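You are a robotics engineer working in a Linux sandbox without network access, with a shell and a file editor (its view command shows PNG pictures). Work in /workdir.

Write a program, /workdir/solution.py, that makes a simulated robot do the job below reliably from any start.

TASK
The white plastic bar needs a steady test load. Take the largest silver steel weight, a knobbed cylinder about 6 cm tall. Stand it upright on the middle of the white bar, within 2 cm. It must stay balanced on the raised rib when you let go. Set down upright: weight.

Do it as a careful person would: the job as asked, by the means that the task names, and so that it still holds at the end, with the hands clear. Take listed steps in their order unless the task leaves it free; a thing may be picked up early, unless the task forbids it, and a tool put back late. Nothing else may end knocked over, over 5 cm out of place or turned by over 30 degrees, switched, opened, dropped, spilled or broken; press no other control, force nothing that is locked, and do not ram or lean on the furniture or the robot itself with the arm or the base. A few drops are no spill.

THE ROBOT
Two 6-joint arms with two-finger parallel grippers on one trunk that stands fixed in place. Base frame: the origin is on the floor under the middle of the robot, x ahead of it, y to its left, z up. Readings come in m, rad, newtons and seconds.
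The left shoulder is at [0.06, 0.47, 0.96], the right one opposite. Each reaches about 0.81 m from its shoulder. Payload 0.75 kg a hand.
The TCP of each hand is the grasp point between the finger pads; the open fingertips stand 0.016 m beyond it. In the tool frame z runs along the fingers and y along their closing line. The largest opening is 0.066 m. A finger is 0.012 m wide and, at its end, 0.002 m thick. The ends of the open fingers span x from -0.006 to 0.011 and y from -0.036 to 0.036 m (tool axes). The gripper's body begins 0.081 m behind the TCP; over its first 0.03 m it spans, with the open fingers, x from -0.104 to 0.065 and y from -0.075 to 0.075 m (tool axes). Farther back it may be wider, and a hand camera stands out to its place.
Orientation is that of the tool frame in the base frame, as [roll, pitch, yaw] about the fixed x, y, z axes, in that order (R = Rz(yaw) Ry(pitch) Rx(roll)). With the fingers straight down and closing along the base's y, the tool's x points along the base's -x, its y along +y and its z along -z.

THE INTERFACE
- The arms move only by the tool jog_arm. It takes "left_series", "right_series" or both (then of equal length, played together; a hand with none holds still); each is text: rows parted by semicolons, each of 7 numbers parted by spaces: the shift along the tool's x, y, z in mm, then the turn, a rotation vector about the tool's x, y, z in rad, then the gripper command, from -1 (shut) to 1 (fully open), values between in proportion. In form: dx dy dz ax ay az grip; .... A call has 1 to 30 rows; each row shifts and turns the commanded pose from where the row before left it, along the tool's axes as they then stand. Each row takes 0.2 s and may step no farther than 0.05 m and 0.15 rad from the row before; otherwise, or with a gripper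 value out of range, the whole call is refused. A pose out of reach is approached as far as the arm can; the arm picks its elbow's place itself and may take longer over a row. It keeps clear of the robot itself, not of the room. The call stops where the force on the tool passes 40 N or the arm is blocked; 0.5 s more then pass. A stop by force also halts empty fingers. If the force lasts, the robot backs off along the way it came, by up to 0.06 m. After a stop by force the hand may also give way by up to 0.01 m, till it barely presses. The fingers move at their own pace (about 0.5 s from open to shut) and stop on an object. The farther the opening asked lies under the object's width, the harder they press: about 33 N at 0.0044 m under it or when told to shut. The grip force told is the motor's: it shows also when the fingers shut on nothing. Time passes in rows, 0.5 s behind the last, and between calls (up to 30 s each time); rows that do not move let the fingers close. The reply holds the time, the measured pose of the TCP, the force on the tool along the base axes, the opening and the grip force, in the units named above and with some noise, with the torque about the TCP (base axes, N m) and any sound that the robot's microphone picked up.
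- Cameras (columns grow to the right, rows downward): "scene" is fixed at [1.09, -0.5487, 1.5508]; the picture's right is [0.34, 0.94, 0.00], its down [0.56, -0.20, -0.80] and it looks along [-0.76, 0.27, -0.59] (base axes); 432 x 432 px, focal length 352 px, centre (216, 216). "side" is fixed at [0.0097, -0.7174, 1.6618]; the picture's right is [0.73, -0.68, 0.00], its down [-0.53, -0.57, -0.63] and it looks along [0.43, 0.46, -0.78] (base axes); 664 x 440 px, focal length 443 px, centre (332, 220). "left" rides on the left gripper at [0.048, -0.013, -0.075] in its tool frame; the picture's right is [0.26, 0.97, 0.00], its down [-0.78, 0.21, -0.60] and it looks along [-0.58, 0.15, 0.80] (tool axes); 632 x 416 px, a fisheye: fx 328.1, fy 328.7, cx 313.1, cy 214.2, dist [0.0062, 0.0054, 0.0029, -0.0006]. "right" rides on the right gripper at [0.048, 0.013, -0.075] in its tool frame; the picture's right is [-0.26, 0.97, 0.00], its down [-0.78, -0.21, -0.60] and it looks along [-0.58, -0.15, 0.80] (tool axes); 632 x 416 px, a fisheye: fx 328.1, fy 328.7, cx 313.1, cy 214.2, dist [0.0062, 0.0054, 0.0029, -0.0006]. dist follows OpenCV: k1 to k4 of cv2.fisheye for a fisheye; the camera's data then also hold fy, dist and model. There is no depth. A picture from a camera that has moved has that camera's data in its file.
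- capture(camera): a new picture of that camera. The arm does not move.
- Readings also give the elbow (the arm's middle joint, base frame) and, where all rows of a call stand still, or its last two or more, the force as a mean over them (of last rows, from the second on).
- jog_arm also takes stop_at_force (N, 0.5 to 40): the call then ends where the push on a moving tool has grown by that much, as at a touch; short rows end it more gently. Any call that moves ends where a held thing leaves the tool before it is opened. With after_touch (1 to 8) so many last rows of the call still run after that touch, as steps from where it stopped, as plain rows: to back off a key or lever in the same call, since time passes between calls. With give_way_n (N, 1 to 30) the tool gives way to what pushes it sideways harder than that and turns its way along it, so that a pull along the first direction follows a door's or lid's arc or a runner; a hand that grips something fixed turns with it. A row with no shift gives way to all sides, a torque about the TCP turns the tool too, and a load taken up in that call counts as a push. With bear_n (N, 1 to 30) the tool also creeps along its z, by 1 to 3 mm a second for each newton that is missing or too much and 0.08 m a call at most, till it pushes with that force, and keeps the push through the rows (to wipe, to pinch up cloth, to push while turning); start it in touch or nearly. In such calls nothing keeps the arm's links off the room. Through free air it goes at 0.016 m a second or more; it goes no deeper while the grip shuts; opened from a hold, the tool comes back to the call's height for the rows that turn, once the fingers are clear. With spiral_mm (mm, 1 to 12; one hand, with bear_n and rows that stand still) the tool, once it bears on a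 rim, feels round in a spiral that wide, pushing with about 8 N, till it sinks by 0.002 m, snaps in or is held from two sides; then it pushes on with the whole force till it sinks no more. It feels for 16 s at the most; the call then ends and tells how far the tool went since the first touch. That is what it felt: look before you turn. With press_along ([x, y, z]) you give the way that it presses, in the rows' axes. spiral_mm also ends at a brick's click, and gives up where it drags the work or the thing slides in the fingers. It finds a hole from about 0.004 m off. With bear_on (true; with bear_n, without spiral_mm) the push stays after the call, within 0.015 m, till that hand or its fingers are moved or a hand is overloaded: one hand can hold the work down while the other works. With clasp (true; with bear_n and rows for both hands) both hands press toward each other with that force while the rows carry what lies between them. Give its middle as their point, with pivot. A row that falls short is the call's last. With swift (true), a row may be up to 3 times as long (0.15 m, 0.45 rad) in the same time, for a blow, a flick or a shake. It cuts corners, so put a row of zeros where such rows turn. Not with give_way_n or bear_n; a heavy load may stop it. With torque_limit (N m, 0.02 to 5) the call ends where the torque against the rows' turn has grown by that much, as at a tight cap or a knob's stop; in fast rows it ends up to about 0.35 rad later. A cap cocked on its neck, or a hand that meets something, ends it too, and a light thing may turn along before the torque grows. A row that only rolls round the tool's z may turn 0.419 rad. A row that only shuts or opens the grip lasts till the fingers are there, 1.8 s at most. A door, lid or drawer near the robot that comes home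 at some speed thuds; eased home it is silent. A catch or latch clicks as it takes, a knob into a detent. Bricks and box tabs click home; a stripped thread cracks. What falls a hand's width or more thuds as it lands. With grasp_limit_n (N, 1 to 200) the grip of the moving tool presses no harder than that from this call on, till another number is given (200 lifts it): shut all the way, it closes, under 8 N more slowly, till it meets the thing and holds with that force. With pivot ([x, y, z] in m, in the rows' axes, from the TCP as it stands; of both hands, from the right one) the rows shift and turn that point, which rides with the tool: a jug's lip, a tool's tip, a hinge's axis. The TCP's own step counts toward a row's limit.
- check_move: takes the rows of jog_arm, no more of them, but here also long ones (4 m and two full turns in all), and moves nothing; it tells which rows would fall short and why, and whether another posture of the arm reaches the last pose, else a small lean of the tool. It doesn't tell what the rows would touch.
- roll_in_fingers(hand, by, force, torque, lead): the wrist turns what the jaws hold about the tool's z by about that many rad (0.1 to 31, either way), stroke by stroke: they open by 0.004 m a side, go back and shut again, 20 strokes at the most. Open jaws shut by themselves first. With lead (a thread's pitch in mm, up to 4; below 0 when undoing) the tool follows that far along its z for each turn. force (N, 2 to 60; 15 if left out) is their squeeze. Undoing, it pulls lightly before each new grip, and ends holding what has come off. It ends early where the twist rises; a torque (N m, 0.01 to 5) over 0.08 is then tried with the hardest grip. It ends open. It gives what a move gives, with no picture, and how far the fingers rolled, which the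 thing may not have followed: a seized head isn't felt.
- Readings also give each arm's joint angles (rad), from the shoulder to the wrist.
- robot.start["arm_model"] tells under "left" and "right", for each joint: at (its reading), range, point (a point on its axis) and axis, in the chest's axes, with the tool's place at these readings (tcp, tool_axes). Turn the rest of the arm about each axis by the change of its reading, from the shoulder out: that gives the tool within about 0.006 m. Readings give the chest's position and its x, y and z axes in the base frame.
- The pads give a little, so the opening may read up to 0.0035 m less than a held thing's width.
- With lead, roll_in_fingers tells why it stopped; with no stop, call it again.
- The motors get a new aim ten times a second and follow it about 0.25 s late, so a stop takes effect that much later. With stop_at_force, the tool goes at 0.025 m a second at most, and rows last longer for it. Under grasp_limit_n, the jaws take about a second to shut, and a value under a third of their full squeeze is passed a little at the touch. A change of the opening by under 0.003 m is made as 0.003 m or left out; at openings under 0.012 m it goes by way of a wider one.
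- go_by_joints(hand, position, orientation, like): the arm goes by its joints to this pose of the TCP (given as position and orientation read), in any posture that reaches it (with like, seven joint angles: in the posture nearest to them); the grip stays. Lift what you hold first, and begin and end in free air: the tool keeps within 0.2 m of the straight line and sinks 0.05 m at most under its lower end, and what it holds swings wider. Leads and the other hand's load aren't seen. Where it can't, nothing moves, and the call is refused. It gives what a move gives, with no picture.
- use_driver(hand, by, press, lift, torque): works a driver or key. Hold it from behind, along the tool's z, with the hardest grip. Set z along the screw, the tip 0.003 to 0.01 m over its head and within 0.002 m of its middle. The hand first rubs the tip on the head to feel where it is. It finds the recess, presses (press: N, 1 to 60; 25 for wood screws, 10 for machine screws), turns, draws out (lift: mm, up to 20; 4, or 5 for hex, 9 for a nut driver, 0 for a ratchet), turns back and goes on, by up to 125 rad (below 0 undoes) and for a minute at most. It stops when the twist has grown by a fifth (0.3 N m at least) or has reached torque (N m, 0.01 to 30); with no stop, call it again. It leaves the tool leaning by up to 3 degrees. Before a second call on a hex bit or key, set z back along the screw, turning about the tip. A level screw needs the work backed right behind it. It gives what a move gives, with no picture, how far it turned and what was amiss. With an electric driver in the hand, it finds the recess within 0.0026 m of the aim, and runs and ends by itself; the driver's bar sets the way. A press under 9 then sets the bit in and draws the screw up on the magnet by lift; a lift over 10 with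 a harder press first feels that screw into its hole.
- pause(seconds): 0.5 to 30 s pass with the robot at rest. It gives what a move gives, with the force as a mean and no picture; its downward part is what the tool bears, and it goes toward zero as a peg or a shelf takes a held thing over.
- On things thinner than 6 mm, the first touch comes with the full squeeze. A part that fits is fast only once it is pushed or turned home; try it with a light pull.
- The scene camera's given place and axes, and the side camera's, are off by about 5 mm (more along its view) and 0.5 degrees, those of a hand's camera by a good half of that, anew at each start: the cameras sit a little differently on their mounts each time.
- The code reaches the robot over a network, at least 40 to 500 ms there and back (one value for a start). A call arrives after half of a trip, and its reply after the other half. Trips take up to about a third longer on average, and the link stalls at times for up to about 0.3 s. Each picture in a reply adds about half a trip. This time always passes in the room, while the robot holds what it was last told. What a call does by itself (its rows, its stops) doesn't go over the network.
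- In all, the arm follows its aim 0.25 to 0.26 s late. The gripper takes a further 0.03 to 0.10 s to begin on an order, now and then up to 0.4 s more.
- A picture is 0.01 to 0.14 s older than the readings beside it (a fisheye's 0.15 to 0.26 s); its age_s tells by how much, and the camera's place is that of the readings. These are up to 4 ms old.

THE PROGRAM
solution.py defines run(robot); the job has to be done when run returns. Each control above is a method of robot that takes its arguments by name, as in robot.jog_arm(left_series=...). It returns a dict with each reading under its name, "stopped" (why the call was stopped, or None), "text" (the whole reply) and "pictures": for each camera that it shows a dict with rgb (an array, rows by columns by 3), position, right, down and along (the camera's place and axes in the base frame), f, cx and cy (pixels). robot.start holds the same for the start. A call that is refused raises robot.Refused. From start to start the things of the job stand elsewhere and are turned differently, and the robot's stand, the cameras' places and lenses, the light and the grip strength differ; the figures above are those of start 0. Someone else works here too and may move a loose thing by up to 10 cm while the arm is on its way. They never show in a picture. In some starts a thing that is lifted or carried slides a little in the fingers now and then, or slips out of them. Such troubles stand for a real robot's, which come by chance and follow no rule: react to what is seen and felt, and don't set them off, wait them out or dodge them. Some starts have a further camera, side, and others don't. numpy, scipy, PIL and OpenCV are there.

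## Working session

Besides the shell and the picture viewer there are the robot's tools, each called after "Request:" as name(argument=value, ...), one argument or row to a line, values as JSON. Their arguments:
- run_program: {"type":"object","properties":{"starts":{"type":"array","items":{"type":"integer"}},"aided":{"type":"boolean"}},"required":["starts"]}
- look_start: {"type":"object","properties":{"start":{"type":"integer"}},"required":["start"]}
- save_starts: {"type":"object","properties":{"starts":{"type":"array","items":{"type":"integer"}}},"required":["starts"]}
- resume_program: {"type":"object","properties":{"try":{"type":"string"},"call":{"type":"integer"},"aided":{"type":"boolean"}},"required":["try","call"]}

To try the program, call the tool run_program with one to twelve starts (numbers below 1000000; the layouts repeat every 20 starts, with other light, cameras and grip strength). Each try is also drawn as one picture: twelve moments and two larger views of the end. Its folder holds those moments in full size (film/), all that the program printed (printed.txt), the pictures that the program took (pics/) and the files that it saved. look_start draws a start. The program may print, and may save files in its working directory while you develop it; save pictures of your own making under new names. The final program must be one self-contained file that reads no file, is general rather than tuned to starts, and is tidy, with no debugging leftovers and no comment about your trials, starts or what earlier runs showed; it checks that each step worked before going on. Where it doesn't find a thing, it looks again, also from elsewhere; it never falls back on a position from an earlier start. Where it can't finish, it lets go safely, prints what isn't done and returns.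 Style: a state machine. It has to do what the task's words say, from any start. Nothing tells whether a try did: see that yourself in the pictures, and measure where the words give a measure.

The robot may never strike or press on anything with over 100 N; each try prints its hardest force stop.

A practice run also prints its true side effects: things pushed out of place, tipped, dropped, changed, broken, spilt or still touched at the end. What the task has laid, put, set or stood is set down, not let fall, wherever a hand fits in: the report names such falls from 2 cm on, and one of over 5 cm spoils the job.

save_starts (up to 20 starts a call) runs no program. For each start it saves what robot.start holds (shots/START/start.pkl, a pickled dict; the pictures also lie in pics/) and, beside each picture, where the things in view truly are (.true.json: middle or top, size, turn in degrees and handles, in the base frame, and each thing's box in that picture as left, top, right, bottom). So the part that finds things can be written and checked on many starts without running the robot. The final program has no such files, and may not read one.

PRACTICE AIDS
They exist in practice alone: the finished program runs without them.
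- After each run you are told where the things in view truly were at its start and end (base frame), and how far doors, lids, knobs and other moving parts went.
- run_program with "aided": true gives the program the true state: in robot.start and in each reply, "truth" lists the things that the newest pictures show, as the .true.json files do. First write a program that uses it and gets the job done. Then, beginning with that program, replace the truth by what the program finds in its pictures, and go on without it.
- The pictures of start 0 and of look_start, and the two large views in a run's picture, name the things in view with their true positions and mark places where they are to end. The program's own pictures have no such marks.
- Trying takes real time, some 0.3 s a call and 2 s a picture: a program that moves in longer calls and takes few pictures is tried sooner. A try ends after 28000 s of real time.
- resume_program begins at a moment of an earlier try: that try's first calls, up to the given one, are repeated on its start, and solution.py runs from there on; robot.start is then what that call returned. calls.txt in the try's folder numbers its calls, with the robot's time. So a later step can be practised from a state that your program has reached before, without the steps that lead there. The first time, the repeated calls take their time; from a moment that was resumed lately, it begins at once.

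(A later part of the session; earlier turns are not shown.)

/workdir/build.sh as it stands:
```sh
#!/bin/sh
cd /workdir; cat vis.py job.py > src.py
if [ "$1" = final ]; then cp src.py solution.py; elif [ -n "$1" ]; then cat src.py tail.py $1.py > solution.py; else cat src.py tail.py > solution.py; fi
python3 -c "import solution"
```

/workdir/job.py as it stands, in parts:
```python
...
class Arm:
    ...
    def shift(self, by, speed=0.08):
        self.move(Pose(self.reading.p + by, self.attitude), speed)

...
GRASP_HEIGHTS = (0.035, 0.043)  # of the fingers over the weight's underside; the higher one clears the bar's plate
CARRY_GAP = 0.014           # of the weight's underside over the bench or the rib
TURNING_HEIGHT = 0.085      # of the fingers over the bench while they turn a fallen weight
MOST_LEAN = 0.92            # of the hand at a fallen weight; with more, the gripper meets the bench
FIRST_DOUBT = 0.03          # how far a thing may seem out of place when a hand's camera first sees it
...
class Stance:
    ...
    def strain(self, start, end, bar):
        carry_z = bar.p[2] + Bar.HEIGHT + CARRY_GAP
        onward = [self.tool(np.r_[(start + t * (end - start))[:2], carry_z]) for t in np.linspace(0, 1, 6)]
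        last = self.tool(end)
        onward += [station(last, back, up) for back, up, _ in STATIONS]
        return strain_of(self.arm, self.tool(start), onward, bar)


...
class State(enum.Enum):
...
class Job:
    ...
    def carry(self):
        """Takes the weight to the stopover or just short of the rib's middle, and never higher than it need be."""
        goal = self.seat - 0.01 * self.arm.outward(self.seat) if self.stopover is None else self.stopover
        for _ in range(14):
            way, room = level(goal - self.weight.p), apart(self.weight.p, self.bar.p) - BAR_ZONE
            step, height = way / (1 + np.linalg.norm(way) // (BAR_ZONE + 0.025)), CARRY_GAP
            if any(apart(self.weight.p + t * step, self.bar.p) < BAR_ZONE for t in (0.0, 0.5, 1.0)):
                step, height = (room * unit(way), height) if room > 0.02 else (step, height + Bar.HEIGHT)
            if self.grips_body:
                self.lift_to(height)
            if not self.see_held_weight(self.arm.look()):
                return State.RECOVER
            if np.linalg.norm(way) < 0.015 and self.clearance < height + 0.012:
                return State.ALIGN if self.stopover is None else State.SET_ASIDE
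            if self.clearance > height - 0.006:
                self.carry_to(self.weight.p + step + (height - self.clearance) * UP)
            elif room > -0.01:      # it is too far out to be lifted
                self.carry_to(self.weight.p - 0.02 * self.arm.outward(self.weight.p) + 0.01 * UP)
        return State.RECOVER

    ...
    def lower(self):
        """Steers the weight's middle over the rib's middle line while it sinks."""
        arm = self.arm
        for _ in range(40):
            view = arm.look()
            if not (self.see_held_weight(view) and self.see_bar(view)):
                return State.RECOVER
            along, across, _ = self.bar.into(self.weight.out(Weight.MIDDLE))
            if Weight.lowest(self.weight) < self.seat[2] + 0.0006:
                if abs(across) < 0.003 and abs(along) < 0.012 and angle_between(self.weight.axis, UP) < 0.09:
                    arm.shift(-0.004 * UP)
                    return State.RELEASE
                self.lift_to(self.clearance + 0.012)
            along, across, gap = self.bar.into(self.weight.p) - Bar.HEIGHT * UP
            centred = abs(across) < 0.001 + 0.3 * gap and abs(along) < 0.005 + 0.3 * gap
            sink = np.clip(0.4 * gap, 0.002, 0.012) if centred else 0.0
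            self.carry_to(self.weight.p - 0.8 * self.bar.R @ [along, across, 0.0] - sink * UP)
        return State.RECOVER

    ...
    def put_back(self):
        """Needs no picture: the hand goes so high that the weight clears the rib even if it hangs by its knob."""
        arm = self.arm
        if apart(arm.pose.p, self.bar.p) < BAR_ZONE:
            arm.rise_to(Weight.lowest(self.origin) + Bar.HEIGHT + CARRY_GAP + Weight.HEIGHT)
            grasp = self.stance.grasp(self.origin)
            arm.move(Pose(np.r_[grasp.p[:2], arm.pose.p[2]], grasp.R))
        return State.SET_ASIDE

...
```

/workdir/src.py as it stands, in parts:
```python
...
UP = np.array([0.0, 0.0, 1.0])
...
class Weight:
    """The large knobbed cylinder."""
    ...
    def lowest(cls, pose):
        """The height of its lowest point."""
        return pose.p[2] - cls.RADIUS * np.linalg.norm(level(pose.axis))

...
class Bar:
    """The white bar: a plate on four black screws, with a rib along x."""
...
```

Request:
run_program(
  starts=[310,314,319,316],
)

```text
start 310: the program ran to its end; ended at 139 s after 90 calls; force stops 0; side effects: none; picture: runs/023_start310/film.png
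truly, at the start (base frame, m): 500 g test weight middle [0.43, -0.12, 0.831], turned -90.0 degrees; white bar middle [0.45, 0.08, 0.818], turned -90.0 degrees; meter switch middle [0.563, -0.267, 0.857], turned to 60.0 degrees (shut 0.0, open 60.0); plus jog button middle [0.542, 0.273, 0.856], slid to -0.0 (shut 0.0, open 0.004); log button middle [0.537, -0.335, 0.852], slid to -0.0 (shut 0.0, open 0.004); stop knob middle [0.593, 0.249, 0.879], slid to 0.0 (shut 0.0, open 0.008); minus jog button middle [0.542, 0.313, 0.856], slid to -0.0 (shut 0.0, open 0.004); tare button middle [0.575, -0.313, 0.852], slid to -0.0 (shut 0.0, open 0.004); sweep button middle [0.542, 0.357, 0.856], slid to -0.0 (shut 0.0, open 0.004); clear button middle [0.575, -0.357, 0.852], slid to -0.0 (shut 0.0, open 0.004); rubber tip middle [0.695, -0.175, 0.937], turned -90.0 degrees; home button middle [0.542, 0.397, 0.856], slid to -0.0 (shut 0.0, open 0.004); angle dial middle [0.631, 0.307, 0.861], turned to 120.0 degrees (shut -120.0, open 120.0); speed dial middle [0.589, 0.373, 0.861], turned to 40.0 degrees (shut -40.0, open 40.0); touch probe middle [0.695, -0.175, 0.872], turned -90.0 degrees; go button middle [0.542, 0.437, 0.856], slid to -0.0 (shut 0.0, open 0.004)
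truly, at the end (base frame, m): 500 g test weight middle [0.451, 0.081, 0.868], turned -68.0 degrees; white bar middle [0.45, 0.08, 0.818], turned -90.0 degrees; go button middle [0.542, 0.437, 0.856], slid to -0.0 (shut 0.0, open 0.004); home button middle [0.542, 0.397, 0.856], slid to -0.0 (shut 0.0, open 0.004); sweep button middle [0.542, 0.357, 0.856], slid to -0.0 (shut 0.0, open 0.004); drive switch middle [0.589, 0.433, 0.861], turned to 60.0 degrees (shut 0.0, open 60.0); unit dial middle [0.563, -0.403, 0.857], turned to -40.0 degrees (shut -40.0, open 40.0); minus jog button middle [0.542, 0.313, 0.856], slid to -0.0 (shut 0.0, open 0.004); log button middle [0.537, -0.335, 0.852], slid to -0.0 (shut 0.0, open 0.004); speed dial middle [0.589, 0.373, 0.861], turned to 40.0 degrees (shut -40.0, open 40.0); 20 g test weight middle [0.54, -0.513, 0.819], turned -90.0 degrees; 50 g test weight middle [0.54, -0.541, 0.822], turned -90.0 degrees; 100 g test weight middle [0.54, -0.575, 0.826], turned -90.0 degrees; clear button middle [0.575, -0.357, 0.852], slid to -0.0 (shut 0.0, open 0.004); thin bar middle [0.55, 0.585, 0.818], turned -87.0 degrees; plus jog button middle [0.542, 0.273, 0.856], slid to -0.0 (shut 0.0, open 0.004)
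truly, parts that move: meter switch turns from 0 (shut) to 60 (open) degrees: 60 at the start, 60 to 60 on the way, 60 at the end; plus jog button slides from 0 (shut) to 4 (open) mm: -0 at the start, -0 to -0 on the way, -0 at the end; log button slides from 0 (shut) to 4 (open) mm: -0 at the start, -0 to -0 on the way, -0 at the end; stop knob slides from 0 (shut) to 8 (open) mm: 0 at the start, 0 to 0 on the way, 0 at the end; minus jog button slides from 0 (shut) to 4 (open) mm: -0 at the start, -0 to -0 on the way, -0 at the end; tare button slides from 0 (shut) to 4 (open) mm: -0 at the start, -0 to -0 on the way, -0 at the end; sweep button slides from 0 (shut) to 4 (open) mm: -0 at the start, -0 to -0 on the way, -0 at the end; clear button slides from 0 (shut) to 4 (open) mm: -0 at the start, -0 to -0 on the way, -0 at the end
The weight stands on the middle of the rib.
survey plan(r35/0 relay) approach grasp carry set_aside plan(l40/0) approach grasp carry align lower release check

start 314: the program ran to its end; ended at 171 s after 87 calls; force stops 0; side effects: none; picture: runs/023_start314/film.png
truly, at the start (base frame, m): 500 g test weight middle [0.53, -0.22, 0.831], turned -90.0 degrees; white bar middle [0.55, -0.02, 0.818], turned -90.0 degrees; plus jog button middle [0.642, 0.173, 0.856], slid to -0.0 (shut 0.0, open 0.004); minus jog button middle [0.642, 0.213, 0.856], slid to -0.0 (shut 0.0, open 0.004); sweep button middle [0.642, 0.257, 0.856], slid to -0.0 (shut 0.0, open 0.004); stop knob middle [0.693, 0.149, 0.879], slid to 0.0 (shut 0.0, open 0.008); home button middle [0.642, 0.297, 0.856], slid to -0.0 (shut 0.0, open 0.004); go button middle [0.642, 0.337, 0.856], slid to -0.0 (shut 0.0, open 0.004); speed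 dial middle [0.689, 0.273, 0.861], turned to 40.0 degrees (shut -40.0, open 40.0); angle dial middle [0.731, 0.207, 0.861], turned to 120.0 degrees (shut -120.0, open 120.0)
truly, at the end (base frame, m): 500 g test weight middle [0.551, -0.021, 0.868], turned -73.0 degrees; white bar middle [0.55, -0.02, 0.818], turned -90.0 degrees; log button middle [0.637, -0.435, 0.852], slid to -0.0 (shut 0.0, open 0.004); go button middle [0.642, 0.337, 0.856], slid to -0.0 (shut 0.0, open 0.004); unit dial middle [0.663, -0.503, 0.857], turned to -40.0 degrees (shut -40.0, open 40.0); thin bar middle [0.65, 0.485, 0.818], turned -87.0 degrees; clear button middle [0.675, -0.457, 0.852], slid to -0.0 (shut 0.0, open 0.004); meter switch middle [0.663, -0.367, 0.857], turned to 60.0 degrees (shut 0.0, open 60.0); tare button middle [0.675, -0.413, 0.852], slid to -0.0 (shut 0.0, open 0.004); 20 g test weight middle [0.64, -0.613, 0.819], turned -90.0 degrees; drive switch middle [0.689, 0.333, 0.861], turned to 60.0 degrees (shut 0.0, open 60.0); 50 g test weight middle [0.64, -0.641, 0.822], turned -90.0 degrees; round bar middle [0.655, 0.645, 0.818], turned -96.0 degrees; 100 g test weight middle [0.64, -0.675, 0.826], turned -90.0 degrees; weight block middle [0.64, -0.669, 0.808], turned -90.0 degrees
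truly, parts that move: plus jog button slides from 0 (shut) to 4 (open) mm: -0 at the start, -0 to -0 on the way, -0 at the end; minus jog button slides from 0 (shut) to 4 (open) mm: -0 at the start, -0 to -0 on the way, -0 at the end; sweep button slides from 0 (shut) to 4 (open) mm: -0 at the start, -0 to -0 on the way, -0 at the end; stop knob slides from 0 (shut) to 8 (open) mm: 0 at the start, 0 to 0 on the way, 0 at the end; home button slides from 0 (shut) to 4 (open) mm: -0 at the start, -0 to -0 on the way, -0 at the end; go button slides from 0 (shut) to 4 (open) mm: -0 at the start, -0 to -0 on the way, -0 at the end; speed dial turns from -40 (shut) to 40 (open) degrees: 40 at the start, 40 to 40 on the way, 40 at the end; angle dial turns from -120 (shut) to 120 (open) degrees: 120 at the start, 120 to 120 on the way, 120 at the end
The weight stands on the middle of the rib.
survey plan(r50/-12) approach recover survey plan(r50/-12) approach grasp carry align lower release check

start 319: the program ran to its end; ended at 251 s after 160 calls; force stops 0; side effects: none; picture: runs/023_start319/film.png
truly, at the start (base frame, m): 500 g test weight middle [0.43, -0.12, 0.831], turned -90.0 degrees; white bar middle [0.45, 0.08, 0.818], turned -90.0 degrees; meter switch middle [0.563, -0.267, 0.857], turned to 60.0 degrees (shut 0.0, open 60.0); plus jog button middle [0.542, 0.273, 0.856], slid to -0.0 (shut 0.0, open 0.004); stop knob middle [0.593, 0.249, 0.879], slid to 0.0 (shut 0.0, open 0.008); log button middle [0.537, -0.335, 0.852], slid to -0.0 (shut 0.0, open 0.004); minus jog button middle [0.542, 0.313, 0.856], slid to -0.0 (shut 0.0, open 0.004); tare button middle [0.575, -0.313, 0.852], slid to -0.0 (shut 0.0, open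 0.004); sweep button middle [0.542, 0.357, 0.856], slid to -0.0 (shut 0.0, open 0.004); clear button middle [0.575, -0.357, 0.852], slid to -0.0 (shut 0.0, open 0.004); rubber tip middle [0.695, -0.175, 0.937], turned -90.0 degrees; unit dial middle [0.563, -0.403, 0.857], turned to -40.0 degrees (shut -40.0, open 40.0); angle dial middle [0.631, 0.307, 0.861], turned to 120.0 degrees (shut -120.0, open 120.0); home button middle [0.542, 0.397, 0.856], slid to -0.0 (shut 0.0, open 0.004); turntable middle [0.704, 0.0, 0.909], turned to 90.0 degrees (shut 0.0, open 90.0); touch probe middle [0.695, -0.175, 0.872], turned -90.0 degrees
truly, at the end (base frame, m): 500 g test weight middle [0.451, 0.078, 0.868], turned -72.0 degrees; white bar middle [0.45, 0.08, 0.818], turned -90.0 degrees; go button middle [0.542, 0.437, 0.856], slid to -0.0 (shut 0.0, open 0.004); home button middle [0.542, 0.397, 0.856], slid to -0.0 (shut 0.0, open 0.004); sweep button middle [0.542, 0.357, 0.856], slid to -0.0 (shut 0.0, open 0.004); unit dial middle [0.563, -0.403, 0.857], turned to -40.0 degrees (shut -40.0, open 40.0); log button middle [0.537, -0.335, 0.852], slid to -0.0 (shut 0.0, open 0.004); 20 g test weight middle [0.54, -0.513, 0.819], turned -90.0 degrees; minus jog button middle [0.542, 0.313, 0.856], slid to -0.0 (shut 0.0, open 0.004); 50 g test weight middle [0.54, -0.541, 0.822], turned -90.0 degrees; 100 g test weight middle [0.54, -0.575, 0.826], turned -90.0 degrees; clear button middle [0.575, -0.357, 0.852], slid to -0.0 (shut 0.0, open 0.004); 200 g test weight middle [0.54, -0.615, 0.831], turned -90.0 degrees; weight block middle [0.54, -0.569, 0.808], turned -90.0 degrees; plus jog button middle [0.542, 0.273, 0.856], slid to -0.0 (shut 0.0, open 0.004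); tare button middle [0.575, -0.313, 0.852], slid to -0.0 (shut 0.0, open 0.004)
truly, parts that move: meter switch turns from 0 (shut) to 60 (open) degrees: 60 at the start, 60 to 60 on the way, 60 at the end; plus jog button slides from 0 (shut) to 4 (open) mm: -0 at the start, -0 to -0 on the way, -0 at the end; stop knob slides from 0 (shut) to 8 (open) mm: 0 at the start, 0 to 0 on the way, 0 at the end; log button slides from 0 (shut) to 4 (open) mm: -0 at the start, -0 to -0 on the way, -0 at the end; minus jog button slides from 0 (shut) to 4 (open) mm: -0 at the start, -0 to -0 on the way, -0 at the end; tare button slides from 0 (shut) to 4 (open) mm: -0 at the start, -0 to -0 on the way, -0 at the end; sweep button slides from 0 (shut) to 4 (open) mm: -0 at the start, -0 to -0 on the way, -0 at the end; clear button slides from 0 (shut) to 4 (open) mm: -0 at the start, -0 to -0 on the way, -0 at the end
Hindered while trying to carry the weight: stopped in row 8 (left hand): the held thing left the tool; the commanded pose is now the measured one
The weight stands on the middle of the rib.
survey plan(r35/0 relay) approach recover survey plan(r30/0 relay) approach grasp carry set_aside plan(l40/0) approach grasp carry recover survey plan(l40/0) approach grasp carry recover survey plan(l40/0) approach grasp carry align lower release check

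start 316: the program ran to its end; ended at 136 s after 87 calls; force stops 0; side effects: none; picture: runs/023_start316/film.png
truly, at the start (base frame, m): 500 g test weight middle [0.43, -0.07, 0.831], turned -90.0 degrees; white bar middle [0.45, 0.13, 0.818], turned -90.0 degrees; meter switch middle [0.563, -0.217, 0.857], turned to 60.0 degrees (shut 0.0, open 60.0); log button middle [0.537, -0.285, 0.852], slid to -0.0 (shut 0.0, open 0.004); tare button middle [0.575, -0.263, 0.852], slid to -0.0 (shut 0.0, open 0.004); clear button middle [0.575, -0.307, 0.852], slid to -0.0 (shut 0.0, open 0.004); unit dial middle [0.563, -0.353, 0.857], turned to -40.0 degrees (shut -40.0, open 40.0); rubber tip middle [0.695, -0.125, 0.937], turned -90.0 degrees; touch probe middle [0.695, -0.125, 0.872], turned -90.0 degrees; plus jog button middle [0.542, 0.323, 0.856], slid to -0.0 (shut 0.0, open 0.004); probe stand middle [0.695, -0.125, 0.827], turned -90.0 degrees; stop knob middle [0.593, 0.299, 0.879], slid to 0.0 (shut 0.0, open 0.008); turntable middle [0.704, 0.05, 0.909], turned to 90.0 degrees (shut 0.0, open 90.0); minus jog button middle [0.542, 0.363, 0.856], slid to -0.0 (shut 0.0, open 0.004); force plate middle [0.722, 0.05, 0.937], slid to -0.0 (shut 0.0, open 0.0)
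truly, at the end (base frame, m): 500 g test weight middle [0.45, 0.127, 0.868], turned -61.0 degrees; white bar middle [0.45, 0.13, 0.818], turned -90.0 degrees; 50 g test weight middle [0.54, -0.491, 0.822], turned -90.0 degrees; plus jog button middle [0.542, 0.323, 0.856], slid to -0.0 (shut 0.0, open 0.004); 100 g test weight middle [0.54, -0.525, 0.826], turned -90.0 degrees; 20 g test weight middle [0.54, -0.463, 0.819], turned -90.0 degrees; unit dial middle [0.563, -0.353, 0.857], turned to -40.0 degrees (shut -40.0, open 40.0); 200 g test weight middle [0.54, -0.565, 0.831], turned -90.0 degrees; weight block middle [0.54, -0.519, 0.808], turned -90.0 degrees; log button middle [0.537, -0.285, 0.852], slid to -0.0 (shut 0.0, open 0.004); stop knob middle [0.593, 0.299, 0.879], slid to 0.0 (shut 0.0, open 0.008); clear button middle [0.575, -0.307, 0.852], slid to -0.0 (shut 0.0, open 0.004); angle dial middle [0.631, 0.357, 0.861], turned to 120.0 degrees (shut -120.0, open 120.0); tare button middle [0.575, -0.263, 0.852], slid to -0.0 (shut 0.0, open 0.004); meter switch middle [0.563, -0.217, 0.857], turned to 60.0 degrees (shut 0.0, open 60.0); test log card middle [0.645, -0.55, 0.8], turned -86.0 degrees
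truly, parts that move: meter switch turns from 0 (shut) to 60 (open) degrees: 60 at the start, 60 to 60 on the way, 60 at the end; log button slides from 0 (shut) to 4 (open) mm: -0 at the start, -0 to -0 on the way, -0 at the end; tare button slides from 0 (shut) to 4 (open) mm: -0 at the start, -0 to -0 on the way, -0 at the end; clear button slides from 0 (shut) to 4 (open) mm: -0 at the start, -0 to -0 on the way, -0 at the end; unit dial turns from -40 (shut) to 40 (open) degrees: -40 at the start, -40 to -40 on the way, -40 at the end; plus jog button slides from 0 (shut) to 4 (open) mm: -0 at the start, -0 to -0 on the way, -0 at the end; stop knob slides from 0 (shut) to 8 (open) mm: 0 at the start, 0 to 0 on the way, 0 at the end; turntable turns from 0 (shut) to 90 (open) degrees: 90 at the start, 90 to 90 on the way, 90 at the end
The weight stands on the middle of the rib.
survey plan(r50/-12 relay) approach grasp carry recover put_back set_aside plan(l50/-12) approach grasp carry align lower release check
```

```bash
cd /workdir && for r in 314 319; do echo == $r; python3 lg.py 023_start$r | awk '/STATE grasp/{f=1} /STATE (recover|set_aside)/{f=0} f' | sed -E 's/( B\.[0-9]+\/[.0-9]+~[0-9]+){4}//' | cut -c1-140 | tail -n 42; done
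```

```text
== 314
61 STATE grasp -> State.CARRY
62 r [0.462,-0.241,0.847] miss[-0,-1,-3] lead[9,4,24] rot[0,0,0] F[-3,2,-16] | p28c52 W.64~0 h[1,-3,2]
63 r [0.504,-0.134,0.848] miss[2,-1,3] lead[4,4,6] rot[0,-0,-1] F[-11,-9,4]
64 r [0.503,-0.131,0.878] miss[-0,2,-8] lead[7,3,34] rot[-1,0,0] F[2,3,-12]
65 r [0.504,-0.131,0.887] miss[1,-0,1] lead[6,4,34] rot[-0,0,-0] F[4,1,-10] | p29c56 W.62~0 h[1,-3,2]
66 r [0.545,-0.025,0.883] miss[2,-3,0] lead[2,6,10] rot[0,-0,-1] F[-15,-18,-1] | p30c58 W.64~0 h[1,-2,2]
67 STATE carry -> State.ALIGN
68  | p31c59 W.65~0 h[1,-2,2] B.70/.56~21 rel[-13.5,-7.5,2.4]4.0°
69 r [0.543,-0.022,0.885] miss[-2,2,-13] lead[5,5,46] rot[-1,1,0] F[3,4,-15]
70 r [0.546,-0.024,0.889] miss[2,-1,-9] lead[3,6,55] rot[-1,1,-0] F[14,15,-16]
71 r [0.545,-0.022,0.89] miss[-0,2,-8] lead[3,4,52] rot[-0,0,0] F[25,28,-15] | p32c63 W.61~1 h[2,-2,2] B.75/.50~1 rel[-10.8,-6.8,9.7]5.0°
72 STATE align -> State.LOWER
73  | p33c64 W.60~0 h[2,-2,1] B.76/.49~0 rel[-11.1,-6.9,9.9]5.0°
74 r [0.54,-0.015,0.886] miss[2,-2,-4] lead[1,6,46] rot[-1,0,0] F[19,22,-16] | p34c66 W.61~0 h[2,-2,2] B.76/.47~4 rel[-5.5,-6.2,6.1]0.8°
75 r [0.536,-0.011,0.886] miss[1,-0,-0] lead[-0,6,41] rot[0,-0,-0] F[16,21,-15] | p35c68 W.62~0 h[2,-2,2] B.79/.45~1 rel[-1.4,-3,6.2]0.4°
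76 r [0.533,-0.01,0.885] miss[-1,-0,-2] lead[1,6,42] rot[0,-0,-0] F[17,20,-15] | p36c70 W.63~0 h[2,-2,2] B.75/.53~0 rel[-0.6,-0.1,5.1]0.3°
77 r [0.531,-0.008,0.885] miss[-1,1,2] lead[-0,3,5] rot[0,-0,0] F[-1,0,0] | p37c72 W.61~0 h[2,-2,2] B.73/.53~0 rel[1.3,1.3,5.2]0.2°
78 r [0.531,-0.01,0.881] miss[-1,-1,-2] lead[1,4,7] rot[-0,0,0] F[-8,-12,2] | p38c74 W.63~1 h[2,-3,2] B.71/.55~0 rel[-0.3,1.5,1.6]0.8°
79 r [0.531,-0.01,0.879] miss[-1,-0,-2] lead[2,4,8] rot[-0,0,0] F[-12,-17,1] | p39c76 W.63~0 h[1,-3,2] B.71/.56~0 rel[-0.2,1.3,0.1]1.1°
80 r [0.534,-0.01,0.879] miss[3,0,4] lead[-1,4,5] rot[0,-0,-0] F[-3,-4,2]
81 STATE lower -> State.RELEASE
82 grip 0.0424 -> 0.0425 0.0 | p40c79 W.59~1 B.72/.54~1 rel[-0.8,-2.5,-0.6]0.2°
83 grip 0.066 -> 0.066 0.0
84 r [0.53,-0.01,0.876] miss[-5,-2,-28] lead[4,4,31] rot[-1,2,-0] F[-0,-1,-8]
85 r [0.532,-0.008,0.908] miss[2,2,4] lead[2,2,27] rot[0,-0,0] F[8,10,-8]
86 r [0.483,-0.04,0.947] miss[3,1,9] lead[-1,0,18] rot[0,-0,-0] F[13,14,-6]
87 STATE release -> State.CHECK
88  | p41c85 W.56~2 W.56~8 W.56~5 W.56~8 W.56~8 B.77/.36~10 rel[0.3,-3.2,-1.6]1.1°
89 STATE check -> State.DONE
90 r [0.481,-0.04,0.979] miss[-2,-0,-5] lead[1,1,23] rot[-0,1,-0] F[1,-1,-10]
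91 r [0.364,-0.472,1.093] miss[4,-2,13] lead[-2,2,10] rot[1,-1,-1] F[3,2,-9]
== 319
89 l [0.368,-0.006,0.894] miss[-2,4,-18] lead[2,-4,18] rot[2,1,0] F[-1,1,-9]
90 l [0.369,-0.008,0.913] miss[1,-2,2] lead[1,-2,16] rot[-0,0,0] F[5,-6,-7]
91 grip 0.066 -> 0.066 0.1
92 l [0.368,-0.007,0.936] miss[-1,0,-1] lead[2,-3,18] rot[0,0,0] F[-1,1,-9]
93 l [0.343,0.032,0.975] miss[4,-4,9] lead[-2,2,8] rot[-1,-0,0] F[9,-14,-2]
94 l [0.341,0.036,0.979] miss[-3,4,-5] lead[1,-2,13] rot[0,0,-0] F[0,2,-9]
95 l [0.224,0.215,1.087] miss[2,-3,7] lead[-1,1,6] rot[-1,-0,0] F[0,-1,-7]
120 STATE grasp -> State.CARRY
121 l [0.368,-0.014,0.888] miss[1,-2,5] lead[2,-3,17] rot[-1,-0,-0] F[-0,1,-9] | p45c104
122 STATE carry -> State.RECOVER
123 !! stopped in row 1 (left hand): the held thing left the tool; the commanded pose is now the measured one
124 l [0.369,-0.014,0.89] miss[0,0,-23] lead[0,0,0] rot[-1,-0,-0] F[-1,4,-1]
125 l [0.367,-0.012,0.966] miss[-1,2,-18] lead[1,-2,18] rot[2,1,0] F[-0,1,-9]
126 l [0.368,-0.013,0.984] miss[0,-0,0] lead[1,-1,17] rot[0,0,0] F[1,-5,-6]
127 l [0.222,0.212,1.096] miss[2,-4,16] lead[-1,2,1] rot[-2,-1,-0] F[7,-10,5]
153 STATE grasp -> State.CARRY
154 l [0.365,-0.012,0.875] miss[-1,1,-9] lead[3,-6,30] rot[0,0,0] F[0,-2,-16]
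155 l [0.364,-0.013,0.883] miss[-1,-1,-1] lead[4,-5,31] rot[0,0,-0] F[0,-1,-16] | p57c131 W.61~0 h[2,-3,-1]
156 l [0.448,0.08,0.887] miss[2,-3,7] lead[3,-1,24] rot[-1,-0,-0] F[12,-12,-12] | p58c133 W.69~0 h[2,-3,-1]
157 STATE carry -> State.ALIGN
158  | p59c134 W.69~0 h[2,-2,-1] B.78/.48~19 rel[-0.6,1.2,21.6]1.2°
159 STATE align -> State.LOWER
160  | p60c135 W.69~0 h[2,-2,-2] B.77/.48~0 rel[-0.3,1.3,21.9]1.2°
161 l [0.448,0.082,0.882] miss[-1,2,4] lead[3,-2,1] rot[-0,-0,0] F[-8,10,-3] | p61c137 W.66~1 h[2,-2,-1] B.71/.54~1 rel[0.3,2.2,16.3]1.1°
162 l [0.448,0.081,0.874] miss[-2,-0,-2] lead[5,-1,3] rot[0,0,-0] F[-8,8,-0] | p62c139 W.65~0 h[2,-2,-1] B.72/.63~1 rel[0.9,2.8,7.2]0.5°
163 l [0.45,0.082,0.87] miss[0,1,-0] lead[5,-3,3] rot[0,0,0] F[-9,9,1] | p63c141 W.65~0 h[2,-2,-1] B.73/.63~0 rel[0.9,0.2,4.3]0.3°
164 l [0.452,0.078,0.872] miss[2,-3,4] lead[3,0,-0] rot[-1,-0,0] F[-3,1,1] | p64c143 W.64~0 h[2,-2,-1] B.70/.58~0 rel[-2.7,-1.4,6.2]1.0°
165 l [0.451,0.08,0.869] miss[1,-0,-0] lead[2,0,0] rot[-0,-0,-0] F[-6,6,-2] | p65c145 W.64~0 h[2,-2,-1] B.72/.62~0 rel[-1.1,-1.2,3.3]0.9°
166 l [0.45,0.081,0.867] miss[-0,0,0] lead[2,0,0] rot[0,0,-0] F[-8,6,-2] | p66c147 W.65~0 h[2,-3,-1] B.72/.66~0 rel[0.1,0.1,1.1]0.4°
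167 l [0.451,0.082,0.866] miss[2,1,1] lead[1,-1,-1] rot[0,-0,1] F[-0,2,3] | p67c149 W.66~0 h[2,-2,-1] B.72/.65~0 rel[0.4,-1.4,0.3]0.7°
168 l [0.451,0.079,0.866] miss[-0,-2,4] lead[1,2,-4] rot[-0,-0,-0] F[-1,-0,3]
169 STATE lower -> State.RELEASE
170 grip 0.0422 -> 0.0422 0.0 | p68c152 W.62~0 B.70/.65~0 rel[-1.8,-1.6,-0.3]0.5°
171 grip 0.066 -> 0.066 0.0
172 l [0.448,0.083,0.869] miss[-3,4,-21] lead[4,-2,16] rot[1,2,0] F[-1,2,-10]
173 l [0.451,0.081,0.893] miss[3,-1,4] lead[1,-0,13] rot[-0,-0,0] F[8,-6,-7]
174 l [0.415,0.116,0.928] miss[2,-2,5] lead[-1,1,8] rot[-1,-1,0] F[11,-10,-6]
175 STATE release -> State.CHECK
176  | p69c158 W.67~2 W.67~6 W.67~8 W.67~8 W.66~7 B.77/.59~7 rel[-3.5,-2.1,-0.3]0.7°
177 STATE check -> State.DONE
178 l [0.412,0.118,0.978] miss[-4,2,-6] lead[2,-0,14] rot[1,1,-0] F[0,-0,-10]
179 l [0.362,0.471,1.084] miss[2,1,4] lead[-0,0,10] rot[-1,-0,-0] F[3,-0,-8]
```

```bash
cd /workdir && export OMP_NUM_THREADS=1 && python3 - <<'E'
s=open('job.py').read()
def rep(a,b,n=1):
    global s
    assert s.count(a)==n,(s.count(a),a); s=s.replace(a,b)
rep("""CARRY_GAP = 0.014           # of the weight's underside over the bench or the rib
""","""CARRY_GAP = 0.014           # of the weight's underside over the bench or the rib
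CROSSING = Bar.HEIGHT + 0.023   # its height until the rib is seen; a loaded hand hangs lower than it reads
""")
rep("carry_z = bar.p[2] + Bar.HEIGHT + CARRY_GAP","carry_z = bar.p[2] + CROSSING")
rep("(step, height + Bar.HEIGHT)","(step, CROSSING)")
rep("Weight.lowest(self.origin) + Bar.HEIGHT + CARRY_GAP + Weight.HEIGHT","Weight.lowest(self.origin) + CROSSING + 0.05")
rep("arm.shift(-0.004 * UP)\n                    return State.RELEASE","arm.shift(-0.002 * UP)\n                    return State.RELEASE")
rep("self.clearance < height + 0.012:","self.clearance < height + 0.01:")
open('job.py','w').write(s)
E
./build.sh && cp job.py job_v5.py
```

```text
(no output)
```

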